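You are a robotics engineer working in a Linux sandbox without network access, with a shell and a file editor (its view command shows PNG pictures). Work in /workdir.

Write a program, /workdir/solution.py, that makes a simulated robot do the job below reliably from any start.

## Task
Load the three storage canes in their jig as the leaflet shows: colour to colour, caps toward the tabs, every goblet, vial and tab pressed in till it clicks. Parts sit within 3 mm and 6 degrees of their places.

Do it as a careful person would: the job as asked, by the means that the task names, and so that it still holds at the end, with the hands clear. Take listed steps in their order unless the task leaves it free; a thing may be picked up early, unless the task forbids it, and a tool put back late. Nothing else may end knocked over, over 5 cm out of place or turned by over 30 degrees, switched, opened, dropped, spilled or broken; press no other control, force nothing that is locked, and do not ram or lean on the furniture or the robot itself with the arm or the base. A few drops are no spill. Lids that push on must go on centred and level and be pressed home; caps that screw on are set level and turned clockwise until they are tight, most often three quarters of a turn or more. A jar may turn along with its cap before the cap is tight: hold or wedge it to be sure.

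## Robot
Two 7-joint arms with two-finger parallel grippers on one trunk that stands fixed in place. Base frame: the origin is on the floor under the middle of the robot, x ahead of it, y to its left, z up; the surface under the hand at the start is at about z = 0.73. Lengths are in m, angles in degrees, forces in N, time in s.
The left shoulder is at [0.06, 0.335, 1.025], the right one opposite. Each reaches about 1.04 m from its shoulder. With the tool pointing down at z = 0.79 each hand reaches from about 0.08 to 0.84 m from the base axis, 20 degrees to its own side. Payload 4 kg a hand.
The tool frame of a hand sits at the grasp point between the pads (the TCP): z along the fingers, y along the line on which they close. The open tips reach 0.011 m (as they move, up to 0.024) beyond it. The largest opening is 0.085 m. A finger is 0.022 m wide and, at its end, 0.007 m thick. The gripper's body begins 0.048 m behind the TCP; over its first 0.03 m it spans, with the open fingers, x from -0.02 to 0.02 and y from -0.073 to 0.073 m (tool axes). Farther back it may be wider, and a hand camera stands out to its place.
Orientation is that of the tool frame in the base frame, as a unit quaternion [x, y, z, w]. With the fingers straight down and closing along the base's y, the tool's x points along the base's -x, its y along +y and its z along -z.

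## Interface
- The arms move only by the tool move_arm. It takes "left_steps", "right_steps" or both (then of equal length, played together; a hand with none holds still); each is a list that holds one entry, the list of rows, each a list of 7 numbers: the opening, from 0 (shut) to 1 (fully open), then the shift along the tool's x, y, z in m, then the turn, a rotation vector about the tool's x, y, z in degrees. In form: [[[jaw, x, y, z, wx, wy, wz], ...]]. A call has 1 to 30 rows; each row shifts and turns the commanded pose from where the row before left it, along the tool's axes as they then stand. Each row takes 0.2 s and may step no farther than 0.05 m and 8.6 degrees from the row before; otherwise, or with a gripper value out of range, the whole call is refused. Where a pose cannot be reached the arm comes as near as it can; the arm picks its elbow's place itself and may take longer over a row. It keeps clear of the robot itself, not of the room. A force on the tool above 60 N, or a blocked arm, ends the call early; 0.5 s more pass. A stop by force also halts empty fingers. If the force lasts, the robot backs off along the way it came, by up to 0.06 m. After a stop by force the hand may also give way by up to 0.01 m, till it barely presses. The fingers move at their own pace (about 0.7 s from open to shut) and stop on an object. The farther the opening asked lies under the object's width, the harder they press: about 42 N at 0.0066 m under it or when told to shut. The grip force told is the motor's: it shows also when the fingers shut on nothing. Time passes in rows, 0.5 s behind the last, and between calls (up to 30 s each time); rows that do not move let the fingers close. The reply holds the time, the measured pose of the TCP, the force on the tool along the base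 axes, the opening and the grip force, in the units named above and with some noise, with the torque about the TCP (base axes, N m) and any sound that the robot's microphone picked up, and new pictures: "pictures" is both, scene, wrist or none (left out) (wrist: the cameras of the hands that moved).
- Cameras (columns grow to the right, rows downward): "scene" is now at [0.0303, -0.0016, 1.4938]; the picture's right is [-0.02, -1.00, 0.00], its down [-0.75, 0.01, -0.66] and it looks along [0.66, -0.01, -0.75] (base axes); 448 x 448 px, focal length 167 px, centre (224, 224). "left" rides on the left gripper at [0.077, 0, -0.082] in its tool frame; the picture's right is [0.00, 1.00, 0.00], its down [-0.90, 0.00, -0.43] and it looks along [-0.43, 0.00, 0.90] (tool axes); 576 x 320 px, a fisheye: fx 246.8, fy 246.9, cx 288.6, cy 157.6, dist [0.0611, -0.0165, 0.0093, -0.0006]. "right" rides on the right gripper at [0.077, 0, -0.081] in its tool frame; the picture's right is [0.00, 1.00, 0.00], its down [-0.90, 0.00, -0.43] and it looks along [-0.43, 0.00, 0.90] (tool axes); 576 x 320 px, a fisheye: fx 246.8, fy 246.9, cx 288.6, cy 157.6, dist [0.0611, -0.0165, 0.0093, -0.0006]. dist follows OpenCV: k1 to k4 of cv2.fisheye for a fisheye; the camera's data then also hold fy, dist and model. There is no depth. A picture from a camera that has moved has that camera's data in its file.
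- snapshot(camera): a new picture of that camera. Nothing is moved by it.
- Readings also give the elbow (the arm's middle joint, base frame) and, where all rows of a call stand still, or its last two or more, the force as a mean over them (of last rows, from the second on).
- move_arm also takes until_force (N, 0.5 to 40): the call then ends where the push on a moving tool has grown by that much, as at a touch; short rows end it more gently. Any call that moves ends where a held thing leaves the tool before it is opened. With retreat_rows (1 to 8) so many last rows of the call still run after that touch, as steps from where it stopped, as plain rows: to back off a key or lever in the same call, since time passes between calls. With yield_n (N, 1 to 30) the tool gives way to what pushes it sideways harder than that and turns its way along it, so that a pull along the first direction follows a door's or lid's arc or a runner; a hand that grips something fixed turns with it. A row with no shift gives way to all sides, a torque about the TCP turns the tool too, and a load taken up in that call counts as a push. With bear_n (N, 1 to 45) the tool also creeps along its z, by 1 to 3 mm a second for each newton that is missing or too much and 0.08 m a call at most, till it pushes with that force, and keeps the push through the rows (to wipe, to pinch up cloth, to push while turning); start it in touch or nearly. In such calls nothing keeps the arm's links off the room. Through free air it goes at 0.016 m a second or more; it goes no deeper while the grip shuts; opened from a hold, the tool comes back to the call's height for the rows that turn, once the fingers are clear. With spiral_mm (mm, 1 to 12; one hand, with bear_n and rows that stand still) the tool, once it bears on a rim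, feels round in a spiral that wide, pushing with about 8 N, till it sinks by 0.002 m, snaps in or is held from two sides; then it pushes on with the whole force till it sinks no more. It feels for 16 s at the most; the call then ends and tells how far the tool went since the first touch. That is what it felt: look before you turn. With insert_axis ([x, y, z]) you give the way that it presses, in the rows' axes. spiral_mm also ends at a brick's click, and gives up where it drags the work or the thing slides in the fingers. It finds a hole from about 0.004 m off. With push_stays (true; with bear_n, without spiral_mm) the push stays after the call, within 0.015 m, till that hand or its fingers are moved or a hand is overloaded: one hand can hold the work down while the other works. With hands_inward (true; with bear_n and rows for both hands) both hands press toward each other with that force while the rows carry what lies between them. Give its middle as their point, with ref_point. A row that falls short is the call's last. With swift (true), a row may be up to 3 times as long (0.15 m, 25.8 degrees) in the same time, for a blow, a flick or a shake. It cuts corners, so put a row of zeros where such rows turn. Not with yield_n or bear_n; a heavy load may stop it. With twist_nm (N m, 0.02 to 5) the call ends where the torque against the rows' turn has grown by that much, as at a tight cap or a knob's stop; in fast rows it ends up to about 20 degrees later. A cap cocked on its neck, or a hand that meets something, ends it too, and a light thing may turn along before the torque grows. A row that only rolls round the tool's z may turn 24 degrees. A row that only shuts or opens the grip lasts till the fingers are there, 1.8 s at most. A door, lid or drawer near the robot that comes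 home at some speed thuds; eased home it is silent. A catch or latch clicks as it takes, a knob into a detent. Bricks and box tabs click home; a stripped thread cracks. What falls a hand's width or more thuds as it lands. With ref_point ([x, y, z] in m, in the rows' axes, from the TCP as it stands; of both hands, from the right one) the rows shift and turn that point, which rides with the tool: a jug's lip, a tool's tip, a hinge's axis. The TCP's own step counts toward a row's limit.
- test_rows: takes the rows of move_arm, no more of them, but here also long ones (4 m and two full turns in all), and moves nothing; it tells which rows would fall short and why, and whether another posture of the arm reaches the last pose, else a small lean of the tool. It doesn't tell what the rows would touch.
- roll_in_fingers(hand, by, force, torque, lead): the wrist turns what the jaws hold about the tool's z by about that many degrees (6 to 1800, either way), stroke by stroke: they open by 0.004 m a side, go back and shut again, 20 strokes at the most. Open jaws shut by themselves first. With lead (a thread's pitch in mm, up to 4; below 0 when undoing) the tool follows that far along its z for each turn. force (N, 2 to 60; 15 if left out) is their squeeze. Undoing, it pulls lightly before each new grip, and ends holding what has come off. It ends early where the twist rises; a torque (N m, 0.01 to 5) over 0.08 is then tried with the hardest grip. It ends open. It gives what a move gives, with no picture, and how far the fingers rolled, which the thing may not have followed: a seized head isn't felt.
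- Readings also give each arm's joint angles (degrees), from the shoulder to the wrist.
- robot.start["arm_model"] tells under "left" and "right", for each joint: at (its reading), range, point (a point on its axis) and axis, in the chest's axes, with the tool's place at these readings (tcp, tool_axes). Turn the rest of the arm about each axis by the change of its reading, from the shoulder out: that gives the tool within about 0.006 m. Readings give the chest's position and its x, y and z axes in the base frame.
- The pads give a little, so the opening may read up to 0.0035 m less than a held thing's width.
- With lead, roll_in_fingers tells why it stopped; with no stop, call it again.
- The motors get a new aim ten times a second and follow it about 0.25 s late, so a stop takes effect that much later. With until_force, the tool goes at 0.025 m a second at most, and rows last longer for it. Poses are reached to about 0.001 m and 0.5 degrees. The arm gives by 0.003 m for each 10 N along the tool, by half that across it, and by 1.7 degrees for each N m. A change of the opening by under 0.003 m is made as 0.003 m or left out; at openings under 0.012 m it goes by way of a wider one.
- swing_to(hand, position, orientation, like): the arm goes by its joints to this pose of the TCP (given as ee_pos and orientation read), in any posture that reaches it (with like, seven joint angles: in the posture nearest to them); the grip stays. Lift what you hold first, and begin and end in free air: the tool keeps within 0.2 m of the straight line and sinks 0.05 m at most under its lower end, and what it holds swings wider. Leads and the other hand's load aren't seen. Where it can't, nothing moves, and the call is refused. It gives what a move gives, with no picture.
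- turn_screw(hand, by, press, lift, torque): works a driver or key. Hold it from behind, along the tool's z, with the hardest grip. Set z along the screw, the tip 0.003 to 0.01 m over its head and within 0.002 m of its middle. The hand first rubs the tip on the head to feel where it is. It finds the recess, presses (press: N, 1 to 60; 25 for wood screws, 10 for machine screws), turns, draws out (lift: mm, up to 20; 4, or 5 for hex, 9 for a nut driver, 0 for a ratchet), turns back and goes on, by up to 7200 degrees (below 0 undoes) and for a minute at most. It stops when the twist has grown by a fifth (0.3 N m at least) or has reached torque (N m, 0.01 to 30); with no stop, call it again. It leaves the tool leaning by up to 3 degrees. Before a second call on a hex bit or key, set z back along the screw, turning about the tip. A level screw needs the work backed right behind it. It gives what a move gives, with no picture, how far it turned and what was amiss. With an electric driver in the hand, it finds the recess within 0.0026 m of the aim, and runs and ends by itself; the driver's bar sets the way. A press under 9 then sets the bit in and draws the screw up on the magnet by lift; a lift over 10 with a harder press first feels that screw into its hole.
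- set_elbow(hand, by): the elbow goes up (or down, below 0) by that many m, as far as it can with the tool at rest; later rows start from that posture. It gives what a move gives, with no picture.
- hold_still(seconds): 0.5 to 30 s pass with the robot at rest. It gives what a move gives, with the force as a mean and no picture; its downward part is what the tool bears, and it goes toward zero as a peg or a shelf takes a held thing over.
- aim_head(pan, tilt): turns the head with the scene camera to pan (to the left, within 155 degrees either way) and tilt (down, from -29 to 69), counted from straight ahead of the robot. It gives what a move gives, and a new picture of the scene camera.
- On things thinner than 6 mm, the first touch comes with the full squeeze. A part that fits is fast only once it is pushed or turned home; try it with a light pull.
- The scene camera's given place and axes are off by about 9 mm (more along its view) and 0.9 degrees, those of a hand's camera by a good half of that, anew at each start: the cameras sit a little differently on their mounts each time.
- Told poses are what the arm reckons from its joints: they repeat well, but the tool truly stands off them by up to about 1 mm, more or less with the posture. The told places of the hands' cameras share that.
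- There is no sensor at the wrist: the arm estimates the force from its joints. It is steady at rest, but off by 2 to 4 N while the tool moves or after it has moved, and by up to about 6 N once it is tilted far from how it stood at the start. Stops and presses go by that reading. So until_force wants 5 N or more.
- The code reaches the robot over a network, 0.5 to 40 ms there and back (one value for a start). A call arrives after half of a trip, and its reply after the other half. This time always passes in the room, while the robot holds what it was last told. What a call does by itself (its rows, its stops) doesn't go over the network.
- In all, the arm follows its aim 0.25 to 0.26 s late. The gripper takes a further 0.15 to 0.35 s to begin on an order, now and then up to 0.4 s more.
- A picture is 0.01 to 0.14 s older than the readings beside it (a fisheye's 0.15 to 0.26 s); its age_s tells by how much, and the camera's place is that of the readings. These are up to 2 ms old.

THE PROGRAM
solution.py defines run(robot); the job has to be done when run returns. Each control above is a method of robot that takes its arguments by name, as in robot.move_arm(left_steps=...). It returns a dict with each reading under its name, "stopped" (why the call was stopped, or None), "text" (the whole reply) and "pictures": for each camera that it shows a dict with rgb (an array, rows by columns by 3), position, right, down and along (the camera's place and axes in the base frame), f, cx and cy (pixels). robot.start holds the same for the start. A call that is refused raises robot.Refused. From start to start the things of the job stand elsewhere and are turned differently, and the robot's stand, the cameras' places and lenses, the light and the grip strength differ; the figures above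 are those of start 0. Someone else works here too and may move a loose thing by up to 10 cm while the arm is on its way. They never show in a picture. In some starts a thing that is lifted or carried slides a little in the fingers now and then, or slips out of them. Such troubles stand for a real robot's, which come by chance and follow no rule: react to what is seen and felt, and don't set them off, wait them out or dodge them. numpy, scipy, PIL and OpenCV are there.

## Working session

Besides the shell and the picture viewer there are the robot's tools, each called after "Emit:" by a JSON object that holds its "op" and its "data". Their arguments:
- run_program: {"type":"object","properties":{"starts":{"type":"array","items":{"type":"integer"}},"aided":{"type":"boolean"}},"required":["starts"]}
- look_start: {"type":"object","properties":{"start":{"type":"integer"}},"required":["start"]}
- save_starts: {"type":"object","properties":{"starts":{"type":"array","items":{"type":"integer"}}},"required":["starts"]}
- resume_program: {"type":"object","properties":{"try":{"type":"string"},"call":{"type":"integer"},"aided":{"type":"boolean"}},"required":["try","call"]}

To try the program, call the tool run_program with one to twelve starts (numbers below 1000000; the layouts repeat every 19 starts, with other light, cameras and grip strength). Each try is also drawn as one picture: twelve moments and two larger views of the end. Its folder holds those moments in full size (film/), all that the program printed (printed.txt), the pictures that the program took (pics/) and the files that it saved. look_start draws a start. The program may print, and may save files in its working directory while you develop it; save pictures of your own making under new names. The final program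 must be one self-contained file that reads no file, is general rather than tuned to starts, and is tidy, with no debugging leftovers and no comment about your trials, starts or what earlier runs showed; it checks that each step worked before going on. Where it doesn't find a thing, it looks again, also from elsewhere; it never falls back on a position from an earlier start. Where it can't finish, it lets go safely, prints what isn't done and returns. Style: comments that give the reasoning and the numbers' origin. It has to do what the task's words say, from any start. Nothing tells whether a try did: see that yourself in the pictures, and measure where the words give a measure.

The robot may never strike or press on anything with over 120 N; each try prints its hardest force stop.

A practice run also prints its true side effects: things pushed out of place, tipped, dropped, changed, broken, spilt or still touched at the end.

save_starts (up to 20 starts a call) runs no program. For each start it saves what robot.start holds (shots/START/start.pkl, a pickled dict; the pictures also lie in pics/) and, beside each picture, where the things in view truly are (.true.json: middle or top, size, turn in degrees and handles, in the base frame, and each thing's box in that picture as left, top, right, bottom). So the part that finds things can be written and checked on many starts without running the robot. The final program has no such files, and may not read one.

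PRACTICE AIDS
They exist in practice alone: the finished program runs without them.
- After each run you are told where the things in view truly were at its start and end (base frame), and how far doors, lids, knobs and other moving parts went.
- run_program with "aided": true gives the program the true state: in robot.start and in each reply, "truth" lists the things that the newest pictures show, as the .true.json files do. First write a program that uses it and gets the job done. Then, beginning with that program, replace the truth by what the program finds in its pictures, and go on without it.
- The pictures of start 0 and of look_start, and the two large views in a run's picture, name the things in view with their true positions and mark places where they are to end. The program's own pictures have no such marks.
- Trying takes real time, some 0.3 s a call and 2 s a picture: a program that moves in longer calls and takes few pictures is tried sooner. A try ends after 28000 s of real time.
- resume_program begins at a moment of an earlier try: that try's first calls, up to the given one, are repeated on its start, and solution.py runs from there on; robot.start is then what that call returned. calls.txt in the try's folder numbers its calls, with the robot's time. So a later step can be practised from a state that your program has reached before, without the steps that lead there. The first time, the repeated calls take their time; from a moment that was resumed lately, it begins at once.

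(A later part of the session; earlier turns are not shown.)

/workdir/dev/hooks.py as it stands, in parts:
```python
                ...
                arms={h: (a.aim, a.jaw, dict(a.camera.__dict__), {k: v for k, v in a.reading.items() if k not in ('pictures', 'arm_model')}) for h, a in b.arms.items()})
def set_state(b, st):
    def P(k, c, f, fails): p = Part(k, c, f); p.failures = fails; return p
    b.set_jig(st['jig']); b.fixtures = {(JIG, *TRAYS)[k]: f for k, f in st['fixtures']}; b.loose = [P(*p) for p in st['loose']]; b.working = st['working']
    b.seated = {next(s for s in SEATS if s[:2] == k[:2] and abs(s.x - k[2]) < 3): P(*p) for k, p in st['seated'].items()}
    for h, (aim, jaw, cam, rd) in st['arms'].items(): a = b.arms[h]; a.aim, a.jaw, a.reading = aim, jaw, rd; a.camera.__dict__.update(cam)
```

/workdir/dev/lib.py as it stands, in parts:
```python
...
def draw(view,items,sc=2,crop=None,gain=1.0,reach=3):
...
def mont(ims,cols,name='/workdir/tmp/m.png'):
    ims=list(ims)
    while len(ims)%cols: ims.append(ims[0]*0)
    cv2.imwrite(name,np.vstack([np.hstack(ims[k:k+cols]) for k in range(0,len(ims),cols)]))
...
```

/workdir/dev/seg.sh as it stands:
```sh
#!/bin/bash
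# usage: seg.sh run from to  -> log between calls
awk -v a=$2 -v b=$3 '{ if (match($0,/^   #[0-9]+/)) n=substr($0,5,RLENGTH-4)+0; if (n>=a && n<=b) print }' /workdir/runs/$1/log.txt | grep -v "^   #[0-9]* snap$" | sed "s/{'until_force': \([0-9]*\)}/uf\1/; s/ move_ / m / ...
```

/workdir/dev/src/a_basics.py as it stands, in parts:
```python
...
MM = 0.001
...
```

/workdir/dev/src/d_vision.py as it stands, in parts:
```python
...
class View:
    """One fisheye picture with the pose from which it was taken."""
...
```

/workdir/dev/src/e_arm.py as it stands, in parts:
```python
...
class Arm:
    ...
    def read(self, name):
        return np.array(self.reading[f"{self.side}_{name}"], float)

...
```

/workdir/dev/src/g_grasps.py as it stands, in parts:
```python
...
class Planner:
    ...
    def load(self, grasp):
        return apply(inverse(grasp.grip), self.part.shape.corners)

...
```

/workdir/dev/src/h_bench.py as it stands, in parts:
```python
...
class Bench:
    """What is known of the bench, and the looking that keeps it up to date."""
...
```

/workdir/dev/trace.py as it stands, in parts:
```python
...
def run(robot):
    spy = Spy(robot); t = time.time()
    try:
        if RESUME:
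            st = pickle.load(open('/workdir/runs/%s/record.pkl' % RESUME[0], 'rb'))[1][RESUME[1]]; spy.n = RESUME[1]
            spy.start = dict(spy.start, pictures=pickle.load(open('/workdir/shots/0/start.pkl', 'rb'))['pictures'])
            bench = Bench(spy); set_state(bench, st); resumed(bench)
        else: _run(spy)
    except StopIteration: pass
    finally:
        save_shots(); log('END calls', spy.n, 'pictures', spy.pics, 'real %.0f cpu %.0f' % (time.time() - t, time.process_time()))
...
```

```bash
cd /workdir && grep -E "=====|TROUBLE|END|landed|refused|held|seat \[|^seat" runs/013_start0/log.txt | sed 's/  */ /g' | cut -c1-170 | head -150
```

```text
>> handle =========== green goblet [672.9 -45.3 744.1] ypr [-96. 0.1 0. ] seat None call 71
>> drag TROUBLE
>> handle =========== green goblet [682.5 -46.5 745.1] ypr [-95.9 0.4 0. ] seat None call 97
>> handle =========== blue vial [ 590.7 -133.6 744.7] ypr [96.6 0.9 0.1] seat None call 122
>> handle =========== blue vial [675.3 117.7 745.2] ypr [-0.8 0.9 0. ] seat None call 147
>> handle =========== green vial [575.1 65.5 744.4] ypr [89.7 -1. -0.2] seat None call 173
>> handle =========== green vial [623.7 -64.3 744.6] ypr [-95.4 -0. 0. ] seat None call 198
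>> handle =========== red cane [810.8 -50. 742.3] ypr [-89.9 0.1 -3.7] seat 0 call 224
held 0.82 [-0.41 0.28 0.08] rot [-0.11 0.38 -0.11]
held 0.79 [-0.31 0.25 0.18] rot [-0.02 -0.23 -0.11]
seat 0.30 [-0.11 -0.79 0.11] rot [ 0.05 -0.04 0.03]
>> put_aside TROUBLE
>> handle =========== red cane [538.4 -48.9 730. ] ypr [-89.8 0. 0. ] seat 0 call 257
held 0.76 [-0.01 -0.14 0.38] rot [ 0.22 -1.59 0.17]
held 0.89 [-0.07 -0.14 0.36] rot [ 0.23 -1.19 0.18]
seat 0.47 [-0.27 -0.46 0.49] rot [ 0.15 -0. 0.03]
landed -0.1
>> handle =========== blue cane [730.8 -50.4 741.9] ypr [-90. 0.1 -0.8] seat 0 call 299
held 0.76 [-0.13 0.15 0.16] rot [ 0.03 0.62 -0.04]
held 0.67 [-0.07 0.09 0.41] rot [-0.03 -0.6 -0.09]
seat 0.39 [-0.58 -0.36 0.27] rot [ 0.18 -0.11 -0.03]
landed 2.8
>> handle =========== green cane [770.9 -50.3 741.9] ypr [-90. -0.2 -0.8] seat 0 call 341
held 0.91 [-0.07 0.35 0.12] rot [-0.03 -1.78 -0.12]
held 0.82 [-0.19 0.37 0.09] rot [-0.04 -0.78 -0.14]
seat 0.49 [-0.27 -0.77 0.05] rot [-0.36 -0.01 0.03]
landed 0.4
>> handle =========== red goblet [475.2 -46.8 736. ] ypr [-48.6 -0.6 0. ] seat -87.7 call 383
held 0.89 [0.5 0.18 0.36] rot [-0.01 0.33 0.05]
held 0.94 [ 0.93 0.1 -0.24] rot [-0.01 0.7 -0.03]
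seat 0.69 [ 0.3 -0.52 -0.49] rot [-0. 0.04 0.05]
landed 1.2
>> handle =========== green goblet [ 408. -130.5 736.2] ypr [-90.1 0. 0. ] seat -87.7 call 424
held 0.88 [ 1.07 0.19 -1.04] rot [-0.02 0.97 -0.23]
held 0.89 [ 1.06 0.18 -1.03] rot [-0.01 0.96 -0.2 ]
seat 0.69 [-0.77 -0.45 -0.46] rot [-0. 0.02 -0.04]
landed 1.8
>> handle =========== blue goblet [ 563.4 -388.9 738.8] ypr [-112.3 3.4 -0. ] seat -87.7 call 471
held 0.94 [-0.23 -0.17 0.94] rot [ 0.01 -0.66 -0.41]
held 0.90 [-0.15 -0.18 0.78] rot [ 0.01 -0.47 -0.38]
seat 0.85 [-0.91 -0.14 0.31] rot [-0.02 -0.02 0.09]
landed 1.7
>> handle =========== red vial [702.5 236.6 740.3] ypr [-131.8 3. 0. ] seat -11 call 508
held 0.87 [0.17 0.11 0.26] rot [-0.01 0.22 -0.16]
held 0.87 [0.16 0.11 0.25] rot [-0.01 0.27 -0.12]
seat 0.78 [-0.62 0.15 0.99] rot [ 0.01 -0.12 -0.01]
landed 1.4
>> handle =========== red vial [479.5 148.2 736.2] ypr [131.1 0.6 -0. ] seat 41 call 552
held 0.85 [-0.22 0.6 0.44] rot [-0.02 -0.01 -0.31]
held 0.84 [-0.26 0.61 0.51] rot [-0.02 -0.1 -0.29]
seat 0.83 [-0. 0.19 0.86] rot [ 0.01 -0.05 0.02]
landed 1.5
>> handle =========== red vial [360.7 -5.1 736.3] ypr [154.3 0.5 0. ] seat 93 call 592
held 0.89 [-0.29 0.65 0.54] rot [-0.02 -0.41 -0.21]
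held 0.86 [-0.3 0.63 0.52] rot [-0.02 -0.32 -0.22]
seat 0.93 [-0.62 0.68 -0.06] rot [0.01 0.01 0.03]
landed 1.9
>> handle =========== blue vial [477.1 267.4 736.2] ypr [-65.7 1.3 0. ] seat -11 call 634
held 0.85 [0.21 0.4 0.42] rot [-0.01 -0.1 -0.07]
held 0.80 [0.24 0.38 0.4 ] rot [-0.01 0.04 -0.09]
seat 0.76 [-0.56 0.17 0.33] rot [ 0. -0.03 -0.01]
landed 1.0
>> handle =========== blue vial [407.2 69.7 736.2] ypr [-90. 0. 0.] seat 41 call 679
held 0.87 [0.15 0.35 0.67] rot [-0.01 -0.51 -0.07]
held 0.88 [0.16 0.34 0.67] rot [-0.01 -0.36 -0.06]
seat 0.86 [-0.26 0.13 0.78] rot [-0. -0.05 -0.08]
landed 1.2
>> handle =========== blue vial [348.2 -89.4 736.2] ypr [-90. 0. 0.] seat 93 call 720
held 0.88 [-0.15 0.31 0.5 ] rot [-0.01 -1.07 0.11]
held 0.76 [-0.09 0.17 0.41] rot [-0. -0.99 0.13]
seat 0.69 [-0.47 -0.01 0.21] rot [-0.01 -0.02 -0.04]
landed 1.2
>> handle =========== green vial [774.6 231.9 737.7] ypr [-79.9 1.3 -0. ] seat -11 call 762
held 0.66 [ 0.36 -0.22 0.37] rot [0.01 0.22 0.13]
held 0.75 [ 0.35 -0.14 0.39] rot [ 0.02 0.62 -0.02]
seat 0.75 [-0.58 -0.24 0.32] rot [-0.01 -0.06 -0.05]
landed 1.4
>> handle =========== green vial [348.5 150.3 736.2] ypr [-90. 0. 0.] seat 41 call 809
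held 0.87 [-0.42 0.34 0.93] rot [-0.01 -1.32 0.14]
held 0.82 [-0.28 0.2 0.65] rot [-0. -1.37 0.14]
seat 0.71 [-0.26 -0.27 0.51] rot [ 0. 0.03 -0.06]
landed 1.4
>> handle =========== green vial [ 467.8 -150.5 736.2] ypr [-90.2 0. 0. ] seat 93 call 852
held 0.93 [ 0.54 -0.04 0.14] rot [ 0. 0.16 -0.03]
held 0.89 [0.47 0. 0.22] rot [0. 0.13 0.03]
seat 0.75 [-0.19 -0.04 0.39] rot [ 0. -0.02 -0.01]
landed 1.6
>> handle =========== blue tab [ 696. -197.6 736.8] ypr [90. 84. 11.7] seat 131.2 call 892
>> handle =========== blue tab [447.5 -30.7 736. ] ypr [-89.7 90. 0. ] seat 131.2 call 917
>> handle =========== blue tab [407.9 -70.5 738.5] ypr [-90. -0. 0.] seat 131.2 call 943
>> handle =========== blue tab [407.6 -70.7 738. ] ypr [ 0.2 0. 90. ] seat 131.2 call 969
 refused swing_to it found no way there; nothing moved
>> handle =========== blue tab [407.4 10.2 738.5] ypr [-135. -0. -0.] seat 131.2 call 996
held 0.44 [-0.09 -0. -0.05] rot [-0.06 0.28 0.08]
held 0.45 [-0.09 -0. -0.06] rot [-0.07 0.31 0.09]
seat 0.35 [ 0. -0.19 -0. ] rot [-0. 0. -0.]
landed 1.8
>> handle =========== red tab [ 508.4 -259.2 735.8] ypr [-51.2 87.1 83.7] seat 131.2 call 1040
>> handle =========== red tab [407.5 -70.5 738.5] ypr [-90. -0. 0.] seat 131.2 call 1067
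held 0.45 [0.53 0. 0.06] rot [-0.05 1.24 0.07]
held 0.45 [ 0.51 -0. 0.06] rot [-0.03 1.21 0.05]
seat 0.58 [-0.04 0.1 -0. ] rot [ 0. 0. -0.02]
landed 1.6
>> press_home TROUBLE
>> handle =========== red tab [ 561.5 -181.3 758.5] ypr [-90. -0. 0.] seat 131.2 call 1136
held 0.47 [ 0.6 -0. 0.16] rot [-0.03 0.44 0.03]
held 0.47 [0.56 0. 0.16] rot [-0.01 0.27 0.02]
seat 0.59 [ 0.02 -0.14 -0.25] rot [0. 0. 0.02]
landed 1.1
>> press_home TROUBLE
>> handle =========== green tab [ 725.6 -321.8 736.1] ypr [-78.4 84.7 61.3] seat 131.2 call 1194
>> handle =========== green tab [407.6 -70.3 738.5] ypr [-90.1 -0. -0. ] seat 131.2 call 1220
held 0.47 [ 0.63 -0. 0.22] rot [ 0.07 0. -0.1 ]
held 0.46 [ 0.62 -0. 0.19] rot [ 0.12 0.27 -0.15]
seat 0.42 [0. 0.07 0.12] rot [ 0. -0. 0.]
landed 8.6
held 0.47 [ 0.01 -0. 0.02] rot [ 0.05 -0.15 -0.07]
held 0.46 [ 0.02 -0. 0.02] rot [ 0.05 -0.09 -0.07]
seat 0.49 [-0.01 0.07 0.13] rot [-0. -0. -0.01]
landed 1.2
>> press_home TROUBLE
END calls 1311 pictures 210 real 1850 cpu 194
```

```bash
cd /workdir && dev/seg.sh 013_start0 220 262
```

```text
 #220 m l t401 [354. 152.5 769.1] F [-0.9, 1.4, -0.9] w 0.0468 uf9 
 #221 m l t403 [354.3 151.9 755.3] F [0.8, 0.6, 0.4] w 0.0468 uf6 ["stopped in row 8 (left hand): the force on the tool changed by as much as was asked; the commanded pose now lies on the row's line, as far alo
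 #222 m l t404 [354.3 151.9 755.3] F [0.7, 0.5, -0.3] w 0.0573 
 #223 m l t406 [353.9 152.3 775.3] F [0.0, -0.8, -2.8] w 0.0573 
 #224 m l t407 [353.7 152.4 820.3] F [-0.6, -0.2, -1.7] w 0.0573 
>> handle =========== red cane [810.8 -50. 742.3] ypr [-89.9 0.1 -3.7] seat 0 call 224
<< best right SEAT cost 3.0 grasp 1.1 w10.0 open22.0 slant 16>20 tool [804.4 -79. 771.7] ypr [-180. 16.3 179.9] (2s cpu)
 #225 swing l t415 [ 360.1 550.6 1050.2] F [-0.3, 0.3, -0.9] w 0.0573 
 #226 swing r t420 [784.3 27.8 820.1] F [1.0, 0.4, -0.7] w 0.0576 
 #227 m r t420 [784.3 27.8 820.8] F [1.57, 0.97, 0.62] w 0.0576 
 #229 swing r t422 [735.8 -55.6 828.6] F [0.7, 0.1, -0.1] w 0.0576 
 #230 m r t422 [735.8 -55.3 827.6] F [1.59, 0.2, -0.89] w 0.0576 
 #232 swing r t424 [ 795.2 -143. 823.3] F [0.5, 2.5, 0.6] w 0.0576 
 #233 m r t424 [ 795.1 -144.1 823.1] F [1.13, 1.38, -0.14] w 0.0576 
<< refit True 3 views q0.80 [810.6 -50. 741.9] ypr [-90. -0.2 -0.4]
<< best right SEAT cost 2.3 grasp 1.1 w10.0 open22.0 slant 19>20 tool [802.5 -26.9 770.8] ypr [-179.9 19.6 -179.8] (2s cpu)
 #235 m r t428 [ 795.1 -144.1 823.1] F [1.31, 1.18, -0.18] w 0.0225 
 #236 swing r t437 [792.7 -26.4 826.8] F [0.9, 0.2, -1.4] w 0.0225 
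 #237 m r t439 [792.5 -26.9 797.9] F [2.3, 0.8, -0.1] w 0.0225 uf9 
 #238 m r t440 [792.4 -27. 798.7] F [2.35, 0.68, 0.02] w 0.0225 
last look 0.79 [-0.46 -0.13 -0.6 ] rot [-0.19 0.66 0.02]
 #240 m r t440 [795. -27.7 795.6] F [0.4, 1.1, 0.1] w 0.0225 
 #241 m r t442 [803.1 -27.2 770.9] F [1.0, 1.9, 0.4] w 0.0225 uf7 
 #242 m r t444 [803.1 -27.3 770.8] F [0.95, 1.9, 0.45] w 0.0099 
 #243 m r t445 [803.3 -27.2 786.3] F [0.9, 0.9, -2.1] w 0.0099 uf30 
 #244 m r t447 [803. -26.6 829.7] F [0.7, 0.5, -1.1] w 0.0099 
<< pick ok
 #245 swing r t451 [553.2 -27.5 827.8] F [1.3, 0.3, 0.1] w 0.0099 
 #246 m r t452 [576.6 -27.2 801.7] F [0.5, 0.1, 0.7] w 0.0099 
 #247 m r t452 [576.5 -27.2 801.9] F [0.52, 0.19, 0.82] w 0.0099 
 #249 m r t454 [531.1 -27.3 803. ] F [1.6, 1.5, -2.1] w 0.0099 
 #250 m r t455 [531. -27.4 802.3] F [1.56, 1.21, -1.65] w 0.0099 
held 0.82 [-0.41 0.28 0.08] rot [-0.11 0.38 -0.11]
held 0.79 [-0.31 0.25 0.18] rot [-0.02 -0.23 -0.11]
seat 0.30 [-0.11 -0.79 0.11] rot [ 0.05 -0.04 0.03]
 #252 m r t456 [530.1 -26.9 828.4] F [1.2, 0.3, -1.0] w 0.0099 
>> put_aside TROUBLE
 #253 m r t459 [530.1 -26.4 772.5] F [1.2, 1.8, 0.1] w 0.0099 uf9 
 #254 m r t461 [530.4 -26.2 767. ] F [1.4, 0.5, 1.3] w 0.0099 uf6 ["stopped in row 6 (right hand): the force on the tool changed by as much as was asked; the commanded pose now lies on the row's line, as far al
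 #255 m r t462 [530.4 -26.3 767. ] F [1.29, 0.03, 1.27] w 0.0201 
 #256 m r t463 [523.1 -26.4 785.9] F [1.9, 0.7, -1.2] w 0.0201 
 #257 m r t465 [523.1 -25.7 826.1] F [1.8, 0.4, -1.5] w 0.0201 
>> handle =========== red cane [538.4 -48.9 730. ] ypr [-89.8 0. 0. ] seat 0 call 257
<< best None (1s cpu)
 #258 swing r t471 [568.1 10.3 818.2] F [1.6, 0.5, 0.1] w 0.0201 
 #259 m r t472 [568. 10.3 818.4] F [1.67, 0.46, 0.08] w 0.0201 
 #261 swing r t473 [507.4 -79.6 818.1] F [1.2, 0.3, -0.5] w 0.0201 
 #262 m r t474 [508.6 -79.9 817.9] F [1.19, 0.52, 0.2] w 0.0201 
```

```bash
cd /workdir && dev/seg.sh 013_start0 1067 1194 190; ls runs/013_start0/pics | tail -30 | tr '\n' ' '; cat dev/truth.py
```

```text
 #1067 m r t1706 [407.7 -32.8 823.1] F [0.4, -0.6, -3.9] w 0.0264 
>> handle =========== red tab [407.5 -70.5 738.5] ypr [-90. -0. 0.] seat 131.2 call 1067
<< best right SEAT cost 0.4 grasp 0.1 w16.0 open28.0 slant 10>10 tool [407.5 -70.3 760.7] ypr [ -90. -10. -180.] (1s cpu)
 #1068 swing r t1711 [342.9 -14.6 826.5] F [1.9, -1.4, -1.4] w 0.0264 
 #1069 m r t1712 [343. -14.5 826.1] F [2.02, -1.38, -1.45] w 0.0264 
 #1071 swing r t1713 [407.7 -84.7 826.5] F [1.8, -0.2, -1.5] w 0.0264 
 #1072 m r t1714 [407.7 -84.3 826.7] F [1.36, -0.01, -1.5] w 0.0264 
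 #1074 swing r t1715 [472.1 -14.2 826.1] F [1.1, -0.7, -1.7] w 0.0264 
 #1075 m r t1716 [471.8 -14.2 826.4] F [1.08, -1.02, -1.68] w 0.0264 
<< refit True 3 views q0.64 [407.7 -66.5 738.3] ypr [-86.8 0.4 -1.3] (1s cpu)
<< best right SEAT cost 0.4 grasp 0.1 w16.0 open28.0 slant 9>10 tool [408.2 -66.4 760.5] ypr [-86.5 -9.6 178.7] (1s cpu)
 #1077 m r t1719 [471.8 -14.3 826.4] F [1.11, -1.0, -1.67] w 0.0384 
 #1078 m r t1720 [471.8 -14.3 826.4] F [1.11, -0.99, -1.68] w 0.0285 
 #1079 swing r t1722 [408.3 -61.1 825.4] F [1.3, 0.3, -2.4] w 0.0285 
 #1080 m r t1724 [408.7 -62. 789.9] F [1.2, 0.1, 0.0] w 0.0285 uf9 
 #1081 m r t1725 [408.7 -61.8 790.4] F [1.17, -0.03, -0.06] w 0.0285 
last look 0.87 [-0.39 -0.16 -0.5 ] rot [ 0.1 0.45 -0.21]
 #1083 m r t1725 [409.1 -61.5 785.7] F [1.7, -0.1, -0.7] w 0.0285 
 #1084 m r t1727 [408.7 -66.1 761. ] F [0.4, -0.9, -0.8] w 0.0285 uf7 
 #1085 m r t1728 [408.6 -66.2 760.9] F [0.39, -1.13, -1.42] w 0.0159 
 #1086 m r t1730 [408.5 -65.8 776. ] F [1.3, -0.9, -2.7] w 0.0159 uf30 
 #1087 m r t1732 [408.6 -66.3 831.1] F [1.0, -1.2, -2.4] w 0.0159 
<< pick ok
 #1088 swing r t1734 [ 561.8 -181.8 831. ] F [-0.4, -0.6, -1.0] w 0.0159 
 #1089 m r t1735 [ 584.9 -181.3 805.8] F [0.6, -0.8, -1.4] w 0.0159 
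 #1090 m r t1735 [ 584.7 -181.2 806.1] F [0.46, -0.89, -1.48] w 0.0159 
 #1092 m r t1737 [ 538.2 -181.6 807.1] F [2.7, -0.1, -1.3] w 0.0159 
 #1093 m r t1738 [ 538.4 -181.6 806.8] F [2.91, -0.06, -1.33] w 0.0159 
held 0.45 [0.53 0. 0.06] rot [-0.05 1.24 0.07]
held 0.45 [ 0.51 -0. 0.06] rot [-0.03 1.21 0.05]
seat 0.58 [-0.04 0.1 -0. ] rot [ 0. 0. -0.02]
 #1095 m r t1739 [ 562. -181.7 806.6] F [1.8, -0.6, -2.5] w 0.0159 
 #1096 m r t1740 [ 561.8 -181.4 796. ] F [1.5, -1.8, -0.8] w 0.0159 
 #1097 m r t1741 [ 561.7 -181.6 782.2] F [0.1, -1.7, -0.3] w 0.0159 uf7 
landed 1.6
 #1098 m r t1742 [ 561.7 -181.5 782.2] F [-0.02, -1.88, 1.57] w 0.0159 
 #1099 m r t1744 [ 561.9 -181.3 782.1] F [-0.89, -2.17, 5.34] w 0.0159 
 #1100 m r t1745 [ 561.9 -181.2 782.1] F [-1.72, -2.48, 7.4] w 0.0159 
 #1101 m r t1746 [ 561.9 -181.2 782. ] F [-2.9, -2.87, 11.08] w 0.0159 
 #1102 m r t1747 [ 561.9 -181.2 782. ] F [-3.55, -3.07, 13.03] w 0.0159 
 #1103 m r t1748 [ 561.9 -181.1 782. ] F [-4.67, -3.41, 16.62] w 0.0159 
 #1104 m r t1749 [ 561.9 -181.1 781.9] F [-5.26, -3.6, 18.64] w 0.0159 
 #1105 m r t1750 [ 561.8 -180.8 781.7] F [-6.43, -3.93, 22.21] w 0.0159 
 #1106 m r t1752 [ 561.8 -180.8 781.6] F [-6.89, -3.02, 24.06] w 0.0159 
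 #1107 m r t1752 [ 561.8 -180.9 781.8] F [-2.3, -1.4, 9.4] w 0.0159 
 #1108 m r t1754 [ 561.6 -181. 782. ] F [0.52, -1.39, -1.15] w 0.0264 
 #1109 m r t1756 [ 561.9 -176.8 796.6] F [0.8, -0.5, -1.8] w 0.0264 
 #1110 m r t1757 [ 561.8 -178. 825.6] F [1.0, -0.1, -3.0] w 0.0264 
>> press_home TROUBLE
 #1111 m r t1758 [ 561.8 -177.8 824.6] F [1.64, 0.16, -1.37] w 0.0 
 #1112 m r t1759 [ 561.5 -181. 811.5] F [1.5, 0.2, -1.6] w 0.0 
 #1113 m r t1761 [ 561.7 -181.1 793. ] F [0.4, -0.8, -0.9] w 0.0 uf7 
 #1114 m r t1762 [ 562.1 -180.8 792.2] F [1.21, -0.44, 0.89] w 0.0 
 #1115 m r t1763 [ 562.4 -180.8 792.1] F [0.67, -0.61, 2.27] w 0.0 
 #1116 m r t1764 [ 562.3 -180.6 792.1] F [0.59, -0.87, 5.47] w 0.0 
 #1117 m r t1766 [ 562.4 -180.5 792. ] F [0.09, -1.1, 7.27] w 0.0 
 #1118 m r t1767 [ 562.5 -180.5 791.9] F [-0.91, -1.49, 10.66] w 0.0 
 #1119 m r t1768 [ 562.6 -180.6 791.9] F [-1.53, -0.64, 12.58] w 0.0 
 #1120 m r t1769 [ 562.7 -180.7 791.8] F [-2.56, -1.93, 15.69] w 0.0 
 #1121 m r t1770 [ 562.8 -180.7 791.7] F [-3.13, -1.11, 17.79] w 0.0 
 #1122 m r t1771 [ 563. -180.7 791.6] F [-3.59, -1.15, 19.37] w 0.0 
 #1123 m r t1772 [ 563.4 -180.5 791. ] F [-4.2, -1.41, 22.28] w 0.0 
 #1124 m r t1774 [ 563.3 -180.5 790.9] F [-4.13, -1.65, 24.51] w 0.0 
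 #1125 m r t1775 [ 563.3 -180.5 790.9] F [-4.71, -1.85, 26.35] w 0.0 
 #1126 m r t1776 [ 563.3 -180.5 790.9] F [-5.85, -2.2, 29.78] w 0.0 
 #1127 m r t1777 [ 563.3 -180.5 790.8] F [-6.44, -2.41, 31.72] w 0.0 
 #1128 m r t1778 [ 563.3 -180.5 790.8] F [-7.65, -2.77, 35.27] w 0.0 
 #1129 m r t1779 [ 563.3 -180.5 790.8] F [-8.25, -2.97, 37.11] w 0.0 
 #1130 m r t1780 [ 563.3 -180.5 790.7] F [-9.46, -3.38, 40.6] w 0.0 
 #1131 m r t1782 [ 563.2 -180.5 790.7] F [-10.06, -3.59, 42.45] w 0.0 
 #1132 m r t1783 [ 563.2 -180.5 790.7] F [-11.12, -3.91, 45.6] w 0.0 
 #1133 m r t1784 [ 563.2 -180.5 790.7] F [-11.85, -4.14, 47.83] w 0.0 
 #1134 m r t1785 [ 563.2 -180.5 790.7] F [-12.46, -4.34, 49.57] w 0.0 
 #1135 m r t1786 [ 563. -180.5 791.7] F [-2.5, -1.1, 17.0] w 0.0 
 #1136 m r t1787 [ 562.2 -181.2 824.2] F [1.3, 0.2, -2.6] w 0.0 
>> handle =========== red tab [ 561.5 -181.3 758.5] ypr [-90. -0. 0.] seat 131.2 call 1136
<< best right SEAT cost 0.4 grasp 0.1 w16.0 open28.0 slant 10>10 tool [ 561.5 -181.1 780.7] ypr [ -90. -10. -180.]
 #1137 swing r t1789 [ 496.4 -125.1 847. ] F [1.1, -0.2, -2.4] w 0.0 
 #1138 m r t1790 [ 496.7 -125.3 846.8] F [1.15, -0.17, -2.32] w 0.0 
 #1140 swing r t1791 [ 562.2 -195.9 846.6] F [0.6, 1.3, -1.8] w 0.0 
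 #1141 m r t1792 [ 561.7 -194.9 846.4] F [0.27, 1.4, -1.39] w 0.0 
 #1143 swing r t1794 [ 626.2 -124.9 846. ] F [-0.2, -1.3, -1.5] w 0.0 
 #1144 m r t1794 [ 626.1 -125.1 846.4] F [-0.24, -1.34, -1.35] w 0.0 
<< refit True 3 views q0.58 [ 561.2 -181.7 759.4] ypr [-88.8 0.1 -0.6] (5s cpu)
<< best right SEAT cost 0.4 grasp 0.1 w16.0 open28.0 slant 9>10 tool [ 561.5 -181.6 781.6] ypr [-88.7 -9.9 179.4]
 #1146 m r t1801 [ 626.1 -125.1 846.3] F [-0.27, -1.39, -1.36] w 0.0279 
 #1147 swing r t1803 [ 561.2 -176.7 831.6] F [0.9, -0.1, -1.8] w 0.0279 
 #1148 m r t1804 [ 561.8 -176.5 811.3] F [1.8, 0.1, -0.1] w 0.0279 uf9 
 #1149 m r t1805 [ 561.9 -176.4 811.4] F [1.75, 0.12, -0.15] w 0.0279 
last look 0.47 [-0.28 0.09 0.17] rot [ 0.15 0.12 -0.01]
 #1151 m r t1806 [ 562. -176.4 806.5] F [1.5, 0.1, -1.0] w 0.0279 
 #1152 m r t1808 [ 561.4 -181.3 781.2] F [1.3, -0.1, -1.3] w 0.0279 uf7 
 #1153 m r t1809 [ 561.4 -181.3 781.2] F [1.3, -0.03, -1.27] w 0.0159 
 #1154 m r t1810 [ 561.8 -181.4 796.8] F [1.2, -0.3, -3.0] w 0.0159 uf30 
 #1155 m r t1812 [ 561.3 -181.7 830.4] F [0.1, -0.7, -2.1] w 0.0159 
<< pick ok
 #1156 swing r t1812 [ 561.2 -181.3 830.8] F [2.1, 0.3, -2.7] w 0.0159 
 #1157 m r t1814 [ 584.2 -181.6 806.5] F [-0.1, -0.2, -2.4] w 0.0159 
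 #1158 m r t1814 [ 584. -181.6 806.8] F [0.21, -0.09, -2.04] w 0.0159 
 #1160 m r t1816 [ 538.6 -181.2 806.4] F [1.7, -0.1, -0.9] w 0.0159 
 #1161 m r t1816 [ 538.6 -181.2 806.4] F [1.75, -0.1, -0.89] w 0.0159 
held 0.47 [ 0.6 -0. 0.16] rot [-0.03 0.44 0.03]
held 0.47 [0.56 0. 0.16] rot [-0.01 0.27 0.02]
seat 0.59 [ 0.02 -0.14 -0.25] rot [0. 0. 0.02]
 #1163 m r t1818 [ 560.9 -181.6 805.7] F [0.8, 0.0, -1.4] w 0.0159 
 #1164 m r t1819 [ 561. -181.8 795.1] F [1.1, -1.1, -1.7] w 0.0159 
 #1165 m r t1821 [ 561.3 -181.4 781.3] F [1.9, 0.3, -1.9] w 0.0159 uf7 
landed 1.1
 #1166 m r t1822 [ 561.5 -181.3 781.3] F [1.51, 0.2, 0.04] w 0.0159 
 #1167 m r t1823 [ 561.7 -181.2 781.2] F [0.71, -0.18, 4.04] w 0.0159 
 #1168 m r t1824 [ 561.8 -181. 781.2] F [0.05, -0.38, 6.18] w 0.0159 
 #1169 m r t1825 [ 561.8 -180.9 781.1] F [-1.09, -0.76, 9.55] w 0.0159 
 #1170 m r t1826 [ 561.9 -180.6 781. ] F [-1.8, -0.97, 11.79] w 0.0159 
 #1171 m r t1827 [ 561.9 -180.6 781. ] F [-2.39, -1.12, 13.68] w 0.0159 
 #1172 m r t1828 [ 561.9 -180.6 781. ] F [-3.54, -0.4, 17.24] w 0.0159 
 #1173 m r t1830 [ 561.9 -180.6 780.9] F [-4.47, -1.17, 20.25] w 0.0159 
 #1174 m r t1831 [ 562. -180.5 780.9] F [-5.29, -1.93, 22.81] w 0.0159 
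 #1175 m r t1832 [ 561.8 -180.6 781.1] F [0.1, 0.6, 7.3] w 0.0159 
 #1176 m r t1833 [ 562.3 -180.8 781.1] F [1.31, -0.82, -1.51] w 0.0264 
 #1177 m r t1835 [ 561.7 -177.5 796.5] F [1.5, -0.9, -3.1] w 0.0264 
 #1178 m r t1836 [ 561.1 -177.5 825.4] F [1.5, -1.9, -2.6] w 0.0264 
>> press_home TROUBLE
 #1179 m r t1837 [ 561.2 -177.5 825.4] F [1.56, -1.99, -2.67] w 0.0 
 #1180 m r t1838 [ 561.5 -181.3 810.5] F [-0.1, 0.6, 0.3] w 0.0 
 #1181 m r t1840 [ 561.3 -180.5 792.8] F [0.9, 0.7, -1.2] w 0.0 uf7 
 #1182 m r t1841 [ 561.8 -180.6 792.2] F [0.76, 0.09, 0.93] w 0.0 
 #1183 m r t1842 [ 561.9 -180.6 792.1] F [0.17, 0.37, 2.84] w 0.0 
 #1184 m r t1844 [ 561.9 -180.7 792.1] F [-0.67, 0.55, 5.53] w 0.0 
 #1185 m r t1845 [ 561.9 -180.7 792. ] F [-1.23, 0.46, 7.24] w 0.0 
 #1186 m r t1846 [ 562. -180.6 791.9] F [-2.29, 0.1, 10.69] w 0.0 
 #1187 m r t1847 [ 562.1 -180.6 791.9] F [-2.93, -0.11, 12.57] w 0.0 
 #1188 m r t1848 [ 562.3 -180.7 791.8] F [-3.79, -0.75, 16.55] w 0.0 
 #1189 m r t1849 [ 562.2 -180.7 791.8] F [-3.41, -0.94, 18.25] w 0.0 
 #1190 m r t1850 [ 562.2 -180.4 791.4] F [-4.2, -1.25, 21.32] w 0.0 
 #1191 m r t1852 [ 562.5 -180.4 791.2] F [-4.61, -1.41, 22.98] w 0.0 
 #1192 m r t1853 [ 561.4 -180.5 790.6] F [-6.17, -1.75, 23.58] w 0.0 ['heard: snap']
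 #1193 m r t1854 [ 561.3 -180.5 790.9] F [-0.6, 0.6, 7.2] w 0.0 
 #1194 m r t1855 [ 561. -180.9 824.7] F [0.7, 0.0, -1.2] w 0.0 
>> handle =========== green tab [ 725.6 -321.8 736.1] ypr [-78.4 84.7 61.3] seat 131.2 call 1194
<< best right bench cost 6.0 grasp 0.9 w16.0 open28.0 slant 18>54 tool [ 718.8 -325.1 759.3] ypr [-138.1 17.4 -175.1] (2s cpu)
889_left.json 889_left.png 910_right.json 910_right.png 913_right.json 913_right.png 916_right.json 916_right.png 922_right.json 922_right.png 931_right.json 931_right.png 934_right.json 934_right.png 950_right.json 950_right.png 953_right.json 953_right.png 956_right.json 956_right.png 961_right.json 961_right.png 975_right.json 975_right.png 978_right.json 978_right.png 981_right.json 981_right.png 988_right.json 988_right.png import json,sys
def truth(s):
    T={}
    for c in ['scene','left','right']:
        for t in json.load(open(f'/workdir/shots/{s}/pics/000_{c}.true.json'))['things']: T[(t['name'],tuple(t['centre']))]=t
    return list(T.values())
if __name__=='__main__':
    for t in truth(int(sys.argv[1])): print(t['name'],t['centre'],t['yaw'],t['tilt'])
```

```bash
cd /workdir && grep -E "=====|TROUBLE|END|refused" runs/013_start3/log.txt | sed 's/  */ /g; s/>> handle =========== //' | cut -c1-130; grep -n "put_aside" -B7 runs/013_start3/log.txt | sed 's/  */ /g' | cut -c1-170 | head -60
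```

```text
red cane [760.8 -49.1 741.6] ypr [-90. -0.2 -3.9] seat 0 call 71
blue cane [680.3 -49.3 742.1] ypr [-89.9 0.2 -0.5] seat 0 call 113
green cane [720.2 -49.2 741.3] ypr [-90. -0.1 1.6] seat 0 call 154
green goblet [ 339. -124.2 736.3] ypr [137.5 0.4 0. ] seat -87.7 call 196
blue goblet [ 406.7 -310.5 735.8] ypr [40.5 -1. -0. ] seat -87.7 call 231
red goblet [ 643.1 -411.1 736.5] ypr [89.8 -0.5 -0.1] seat -87.7 call 273
red vial [733.8 250.6 737.4] ypr [-44.9 0.8 -0. ] seat -11 call 313
red vial [352. 94.8 736. ] ypr [119.2 0.3 0. ] seat 41 call 352
red vial [459.7 27.8 740. ] ypr [ 19.8 -11.1 0.6] seat 93 call 397
blue vial [563.3 250.6 748.8] ypr [-3.7 0.1 -0.2] seat -11 call 442
>> lose TROUBLE
>> search TROUBLE blue vial
blue vial [870.6 234.2 736.9] ypr [134.6 -0.6 0. ] seat -11 call 476
>> put_aside TROUBLE
blue vial [870.4 234.3 736.2] ypr [134.6 0. 0. ] seat -11 call 500
blue vial [766.1 194.3 736.8] ypr [-89.4 -0. -0.2] seat -11 call 528
blue vial [583.2 128.8 736.7] ypr [ 2. 0.1 -0.1] seat 41 call 573
blue vial [417.5 30.4 736.2] ypr [-89.9 0. 0. ] seat 41 call 598
blue vial [337.7 -29.7 736.2] ypr [-90. 0. 0.] seat 93 call 632
green vial [593.7 316.8 736.8] ypr [-12.3 0. -0. ] seat -11 call 673
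green vial [426.6 187. 736.1] ypr [126.2 0.4 0. ] seat 41 call 708
green vial [643.8 103. 736.1] ypr [-90.5 1.6 -0.1] seat 93 call 750
green vial [417.4 29.9 736.2] ypr [-90.1 0. 0. ] seat 93 call 775
green tab [413.2 -74.2 736.2] ypr [39.9 81.4 26.2] seat 131.2 call 810
 refused swing_to it found no way there; nothing moved
green tab [416.5 -29.7 738.5] ypr [-89.9 -0. 0. ] seat 131.2 call 836
>> put_aside TROUBLE
green tab [416.8 -29. 738.5] ypr [-89.8 0. -0. ] seat 131.2 call 863
>> put_aside TROUBLE
green tab [417.7 -30.3 738.5] ypr [-90. -0. 0.] seat 131.2 call 889
red tab [ 692.4 -244.4 735. ] ypr [ 17.1 -14.4 77. ] seat 131.2 call 931
>> lose TROUBLE
>> search TROUBLE red tab
red tab [435.3 -81.6 740.3] ypr [134.1 -86.3 -40.7] seat 131.2 call 967
red tab [417.4 -89.9 738. ] ypr [179.8 -0. -90. ] seat 131.2 call 992
>> lose TROUBLE
>> search TROUBLE red tab
red tab [ 326.1 -188. 733.9] ypr [-110. 20.4 -179.4] seat 131.2 call 1026
red tab [416.6 -30.2 738.5] ypr [-134.6 0. -0. ] seat 131.2 call 1062
>> put_aside TROUBLE
red tab [417.3 -29.3 738.5] ypr [-89.8 0. -0. ] seat 131.2 call 1121
>> press_home TROUBLE
blue tab [ 461.1 -404.8 734.7] ypr [ 39. 83.8 -43.5] seat 131.2 call 1186
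blue tab [417.1 -89.6 736. ] ypr [-89.9 90. 0. ] seat 131.2 call 1212
>> search TROUBLE blue tab
blue tab [418.9 -83.9 736.4] ypr [-85.4 3.9 2.8] seat 131.2 call 1233
blue tab [417.1 -89.9 738.5] ypr [ 0. 0. -0.] seat 131.2 call 1268
blue tab [417.2 -89.9 738.5] ypr [ 0. 0. -0.] seat 131.2 call 1294
blue tab [414.5 -89.3 726.2] ypr [88.9 -0.1 93.8] seat 131.2 call 1303
END calls 1361 pictures 244 real 2058 cpu 263
599-last look 0.93 [-0.09 0.11 -0.07] rot [0.01 0.13 0.02]
600- #491 move_ l t772 [848.2 256.7 782.3] F [-0.2, -0.3, -0.9] w 0.0248 
601- #492 move_ l t774 [854.7 250. 759.3] F [-1.4, 0.5, -0.6] w 0.0248 {'until_force': 7} 
602- #493 move_ l t775 [854.6 250.1 759.2] F [-1.34, 0.52, -0.58] w 0.0124 
603- #494 move_ l t776 [854.6 250. 773.9] F [-1.2, -0.3, -2.5] w 0.0124 {'until_force': 30} 
604- #495 move_ l t779 [854.6 249.9 827.7] F [-0.7, 0.4, -1.6] w 0.0124 
605-<< pick ok (0s cpu)
606:>> put_aside TROUBLE
--
1053-last look 0.69 [0.47 0.45 0.03] rot [ 0.21 -0.07 -0.17]
1054- #853 move_ l t1316 [417.4 -32.9 782.4] F [0.8, -1.5, 1.3] w 0.0284 
1055- #854 move_ l t1318 [416.9 -28.4 757.6] F [0.0, -1.9, 0.2] w 0.0284 {'until_force': 7} 
1056- #855 move_ l t1319 [416.4 -28.4 757.4] F [-0.08, -1.38, 0.46] w 0.0164 
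1057- #856 move_ l t1321 [416.9 -28.7 773.3] F [-1.1, -1.8, -1.6] w 0.0164 {'until_force': 30} 
1058- #857 move_ l t1323 [417.2 -28.5 829.6] F [-1.4, -1.6, -0.4] w 0.0164 
1059-<< pick ok (0s cpu)
1060:>> put_aside TROUBLE
--
1086-last look 0.66 [-0.21 0.15 0.11] rot [ 0.16 -0.1 -0.01]
1087- #879 move_ l t1352 [417.5 -37.5 783.8] F [-0.8, -0.6, 0.5] w 0.0284 
1088- #880 move_ l t1354 [417.3 -32.8 758.9] F [-0.8, -1.1, 1.2] w 0.0284 {'until_force': 7} 
1089- #881 move_ l t1356 [417.3 -32.9 759.1] F [-0.79, -1.13, 1.37] w 0.016 
1090- #882 move_ l t1357 [416.9 -33.5 773.7] F [-1.7, 0.0, 0.1] w 0.016 {'until_force': 30} 
1091- #883 move_ l t1359 [417.3 -33.5 830.9] F [-0.9, -0.9, -0.3] w 0.016 
1092-<< pick ok (0s cpu)
1093:>> put_aside TROUBLE
--
1379-seat 0.53 [-0.04 -0.42 -0.03] rot [ 0. -0. 0.04]
1380- #1111 move_ l t1780 [ 510.4 -176.9 806.9] F [-1.0, -1.2, 0.5] w 0.016 
1381- #1112 move_ l t1781 [ 510.6 -177.5 795.8] F [-1.0, -2.0, 0.1] w 0.016 
1382- #1113 move_ l t1783 [ 511. -177.8 786.7] F [-1.9, -2.0, 5.5] w 0.016 {'until_force': 7} 
1383-landed 6.1
1384- #1114 move_ l t1784 [ 511. -176.6 807.8] F [-0.7, -0.7, -1.0] w 0.016 
1385- #1115 move_ l t1785 [ 510.3 -177.2 830.8] F [-0.4, -0.6, -1.0] w 0.016 
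1386:>> put_aside TROUBLE
```

```bash
cd /workdir && dev/seg.sh 013_start0 892 1004 170 | grep -v "^ #"; echo; dev/seg.sh 013_start3 1186 1330 170 | grep -v "^ #"; ls runs/013_start0/pics | head -5; cat runs/013_start0/calls.txt | sed -n 915,925p
```

```text
>> handle =========== blue tab [ 696. -197.6 736.8] ypr [90. 84. 11.7] seat 131.2 call 892
<< best right bench cost 9.7 grasp 0.7 w17.0 open25.0 slant 5>5 tool [ 701.9 -200.9 757.2] ypr [ -11.7 1.2 -174.2] (1s cpu)
<< refit True 3 views q0.67 [ 695.6 -197.7 736.1] ypr [120.3 86.2 42. ] (1s cpu)
<< best right bench cost 9.7 grasp 0.7 w17.0 open29.0 slant 3>3 tool [ 702.2 -200.2 757.8] ypr [ -11.6 2.5 -177.2] (1s cpu)
last look 0.84 [-0.33 0.27 0.08] rot [-0.29 -0.01 0.44]
<< pick ok
>> handle =========== blue tab [447.5 -30.7 736. ] ypr [-89.7 90. 0. ] seat 131.2 call 917
<< best right bench cost 5.8 grasp 0.7 w16.0 open28.0 slant 20>54 tool [447.6 -39. 757.4] ypr [-89.7 20. 180. ] (6s cpu)
<< refit True 3 views q0.78 [447.9 -31. 735.5] ypr [ 31.3 87.7 -58.3] (1s cpu)
<< best right bench cost 6.0 grasp 0.9 w16.0 open28.0 slant 18>54 tool [447.1 -23.2 758.5] ypr [ 88.9 18.8 177.9] (4s cpu)
last look 0.47 [-0.2 0.13 0.07] rot [ 0.01 -0.01 -0.44]
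<< pick ok
>> handle =========== blue tab [407.9 -70.5 738.5] ypr [-90. -0. 0.] seat 131.2 call 943
<< best right SEAT cost 0.4 grasp 0.1 w16.0 open28.0 slant 10>10 tool [407.9 -70.3 760.7] ypr [ -90. -10. -180.] (1s cpu)
<< refit True 3 views q0.80 [408.9 -67.3 738.2] ypr [-89.1 1.8 179.5] (1s cpu)
<< best right bench cost 9.5 grasp 0.4 w12.0 open24.0 slant 19>55 tool [400.8 -68.1 759.8] ypr [-179.8 19.5 178.1] (17s cpu)
last look 0.81 [-0.18 0.22 0.04] rot [ 0.36 0.01 -0.22]
<< pick ok
>> handle =========== blue tab [407.6 -70.7 738. ] ypr [ 0.2 0. 90. ] seat 131.2 call 969
<< best right bench cost 5.5 grasp 0.4 w12.0 open24.0 slant 19>54 tool [407.7 -79. 759.5] ypr [-89.8 20. 180. ] (6s cpu)
<< refit True 3 views q0.82 [408.4 -70.6 737.7] ypr [-0.3 1.4 90.8] (1s cpu)
<< best right bench cost 5.5 grasp 0.4 w12.0 open24.0 slant 20>54 tool [408.9 -79.2 759.1] ypr [-90.8 20.8 178.4] (6s cpu)
last look 0.77 [-0.73 -0.49 -0.34] rot [-0.11 0.2 -0.11]
<< pick ok
 refused swing_to it found no way there; nothing moved
>> handle =========== blue tab [407.4 10.2 738.5] ypr [-135. -0. -0.] seat 131.2 call 996
<< best right SEAT cost 0.4 grasp 0.1 w16.0 open28.0 slant 10>10 tool [407.6 10.3 760.7] ypr [-135. -10. 180.] (1s cpu)

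>> handle =========== blue tab [ 461.1 -404.8 734.7] ypr [ 39. 83.8 -43.5] seat 131.2 call 1186
<< best right bench cost 7.6 grasp 1.8 w16.0 open28.0 slant 16>55 tool [ 460.1 -398.3 759.7] ypr [ 81.1 15.4 175.6] (1s cpu)
<< refit True 3 views q0.73 [ 460.6 -405.9 734. ] ypr [ -97.2 6.9 -175.3] (1s cpu)
<< best right bench cost 10.5 grasp 1.4 w16.0 open28.0 slant 13>55 tool [ 459.5 -398.5 759.4] ypr [ 81.2 13. 175.3] (2s cpu)
last look 0.74 [-0.3 0.32 -0.21] rot [ 0.06 0.01 -0.06]
<< pick ok
>> handle =========== blue tab [417.1 -89.6 736. ] ypr [-89.9 90. 0. ] seat 131.2 call 1212
<< best right bench cost 5.8 grasp 0.7 w16.0 open28.0 slant 19>54 tool [417.1 -97.8 757.4] ypr [-89.9 20. 180. ] (6s cpu)
<< refit False 3 views q0.73 [417.1 -89.6 736. ] ypr [-89.9 90. 0. ] (5s cpu)
>> search TROUBLE blue tab
<< refit True 4 views q0.69 [418.9 -83.9 736.4] ypr [-85.4 3.9 2.8] (1s cpu)
>> handle =========== blue tab [418.9 -83.9 736.4] ypr [-85.4 3.9 2.8] seat 131.2 call 1233
<< best right SEAT cost 0.4 grasp 0.1 w16.0 open28.0 slant 6>9 tool [417.6 -81.3 758.8] ypr [ -85.9 -6.1 -177.2] (1s cpu)
<< refit True 3 views q0.84 [568.6 46.4 746. ] ypr [-179.7 -4.3 90.2] (6s cpu)
<< refit True 3 views q0.89 [425.4 -84.5 731. ] ypr [103.4 10.1 78. ] (5s cpu)
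<< best right bench cost 8.3 grasp 3.2 w12.0 open24.0 slant 12>55 tool [424.4 -79.5 759.8] ypr [ 12. 7.9 169.8] (1s cpu)
last look 0.44 [-0.94 -0.45 -0.43] rot [-0.08 0.18 -0.08]
<< pick ok
>> handle =========== blue tab [417.1 -89.9 738.5] ypr [ 0. 0. -0.] seat 131.2 call 1268
<< best right SEAT cost 0.4 grasp 0.1 w16.0 open28.0 slant 10>9 tool [412.9 -89.9 760.7] ypr [ 0. -10. 180.] (1s cpu)
<< refit True 3 views q0.80 [417.9 -75.9 738.3] ypr [179.9 -1.3 88.7] (6s cpu)
<< best right bench cost 5.5 grasp 0.4 w12.0 open24.0 slant 18>54 tool [418.4 -68.1 759.9] ypr [ 90.3 18.7 -178.6] (7s cpu)
last look 0.83 [-0.39 -0. 0.2 ] rot [-0.07 0.41 -0.21]
<< pick ok
>> handle =========== blue tab [417.2 -89.9 738.5] ypr [ 0. 0. -0.] seat 131.2 call 1294
<< best right SEAT cost 0.4 grasp 0.1 w16.0 open28.0 slant 10>9 tool [413. -89.9 760.7] ypr [ 0. -10. 180.] (1s cpu)
<< refit True 3 views q0.60 [414.5 -89.3 726.2] ypr [88.9 -0.1 93.8] (1s cpu)
<< best None
<< drag None
>> handle =========== blue tab [414.5 -89.3 726.2] ypr [88.9 -0.1 93.8] seat 131.2 call 1303
<< best None
<< refit True 3 views q0.61 [418.4 -88.1 739.5] ypr [-179. 0.4 2.4] (1s cpu)
<< best right SEAT cost 0.4 grasp 0.1 w16.0 open28.0 slant 9>9 tool [422.4 -87.1 761.7] ypr [-179.4 -9.6 -177.5] (1s cpu)
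last look 0.73 [-0.25 0.29 -0.37] rot [-0.33 0.19 0.3 ]
<< pick ok
held 0.67 [ 0.11 -0.28 -0.39] rot [ 0.16 0.87 -0.15]
held 0.67 [ 0.11 -0.29 -0.39] rot [ 0.15 0.87 -0.14]
seat 0.39 [ 0. -0.61 0.04] rot [-0. -0. -0.]
000_left.json
000_left.png
000_right.json
000_right.png
000_scene.json
915 1386.2 s move_arm
916 1387.5 s move_arm
917 1389.1 s move_arm
918 1409.2 s swing_to
919 1409.9 s move_arm
920 1410.0 s snapshot
921 1411.4 s swing_to
922 1412.2 s move_arm
923 1412.2 s snapshot
924 1413.9 s swing_to
925 1414.6 s move_arm
```

```bash
cd /workdir && cat >> dev/lib.py <<'EOF'
class FakeRobot:
    Refused=RuntimeError
    def __init__(s): s.start=pickle.load(open('/workdir/shots/0/start.pkl','rb'))
_REC={}
def record(run):
    if run not in _REC: _REC[run]=pickle.load(open(f'/workdir/runs/{run}/record.pkl','rb'))
    return _REC[run]
def bench_at(run,call):
    R,S=record(run); st=S[max(k for k in S if k<=call)]; b=Bench(FakeRobot())
    src=open('/workdir/dev/hooks.py').read(); exec(src[src.index('def set_state'):],globals()); set_state(b,st); return b
def views_at(run,calls,b=None):
    R,S=record(run); b=b or bench_at(run,calls[0]); V=[]
    for n in calls:
        if R[n]['call']!='snapshot': continue
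        h,p=next(iter(R[n]['pictures'].items())); p=dict(p,rgb=cv2.imread(f'/workdir/runs/{run}/pics/{n:03d}_{h}.png')[:,:,::-1].copy())
        v=View(p,b.arms[h].camera,R[n-1][h+'_width']); v.n=n; v.hand=h; V.append(v)
    return V
EOF
cat > /workdir/tmp/v1.py <<'EOF'
exec(open('/workdir/dev/lib.py').read())
ims=[]
for run,c,pos in (('013_start0',892,(696,-197.7,736)),('013_start0',917,(447.9,-31,736)),('013_start0',943,(408.9,-67.3,738)),('013_start3',1186,(460.6,-405.9,736)),('013_start3',1212,(418.9,-83.9,736)),('013_start3',1268,(418,-76,738)),('013_start3',1294,(418,-88,738))):
    V=views_at(run,range(c+1,c+11))[:3]
    for v in V: ims.append(draw(v,[],sc=4,crop=(np.array(pos)*MM,200,200)))
mont(ims,6)
EOF
OMP_NUM_THREADS=1 python3 tmp/v1.py
```

```text
[ WARN:0@0.562] global loadsave.cpp:275 findDecoder imread_('/workdir/runs/013_start0/pics/895_right.png'): can't open/read file: check file path/integrity
Traceback (most recent call last):
  File "/workdir/tmp/v1.py", line 4, in <module>
    V=views_at(run,range(c+1,c+11))[:3]
      ~~~~~~~~^^^^^^^^^^^^^^^^^^^^^
  File "<string>", line 72, in views_at
TypeError: 'NoneType' object is not subscriptable
```

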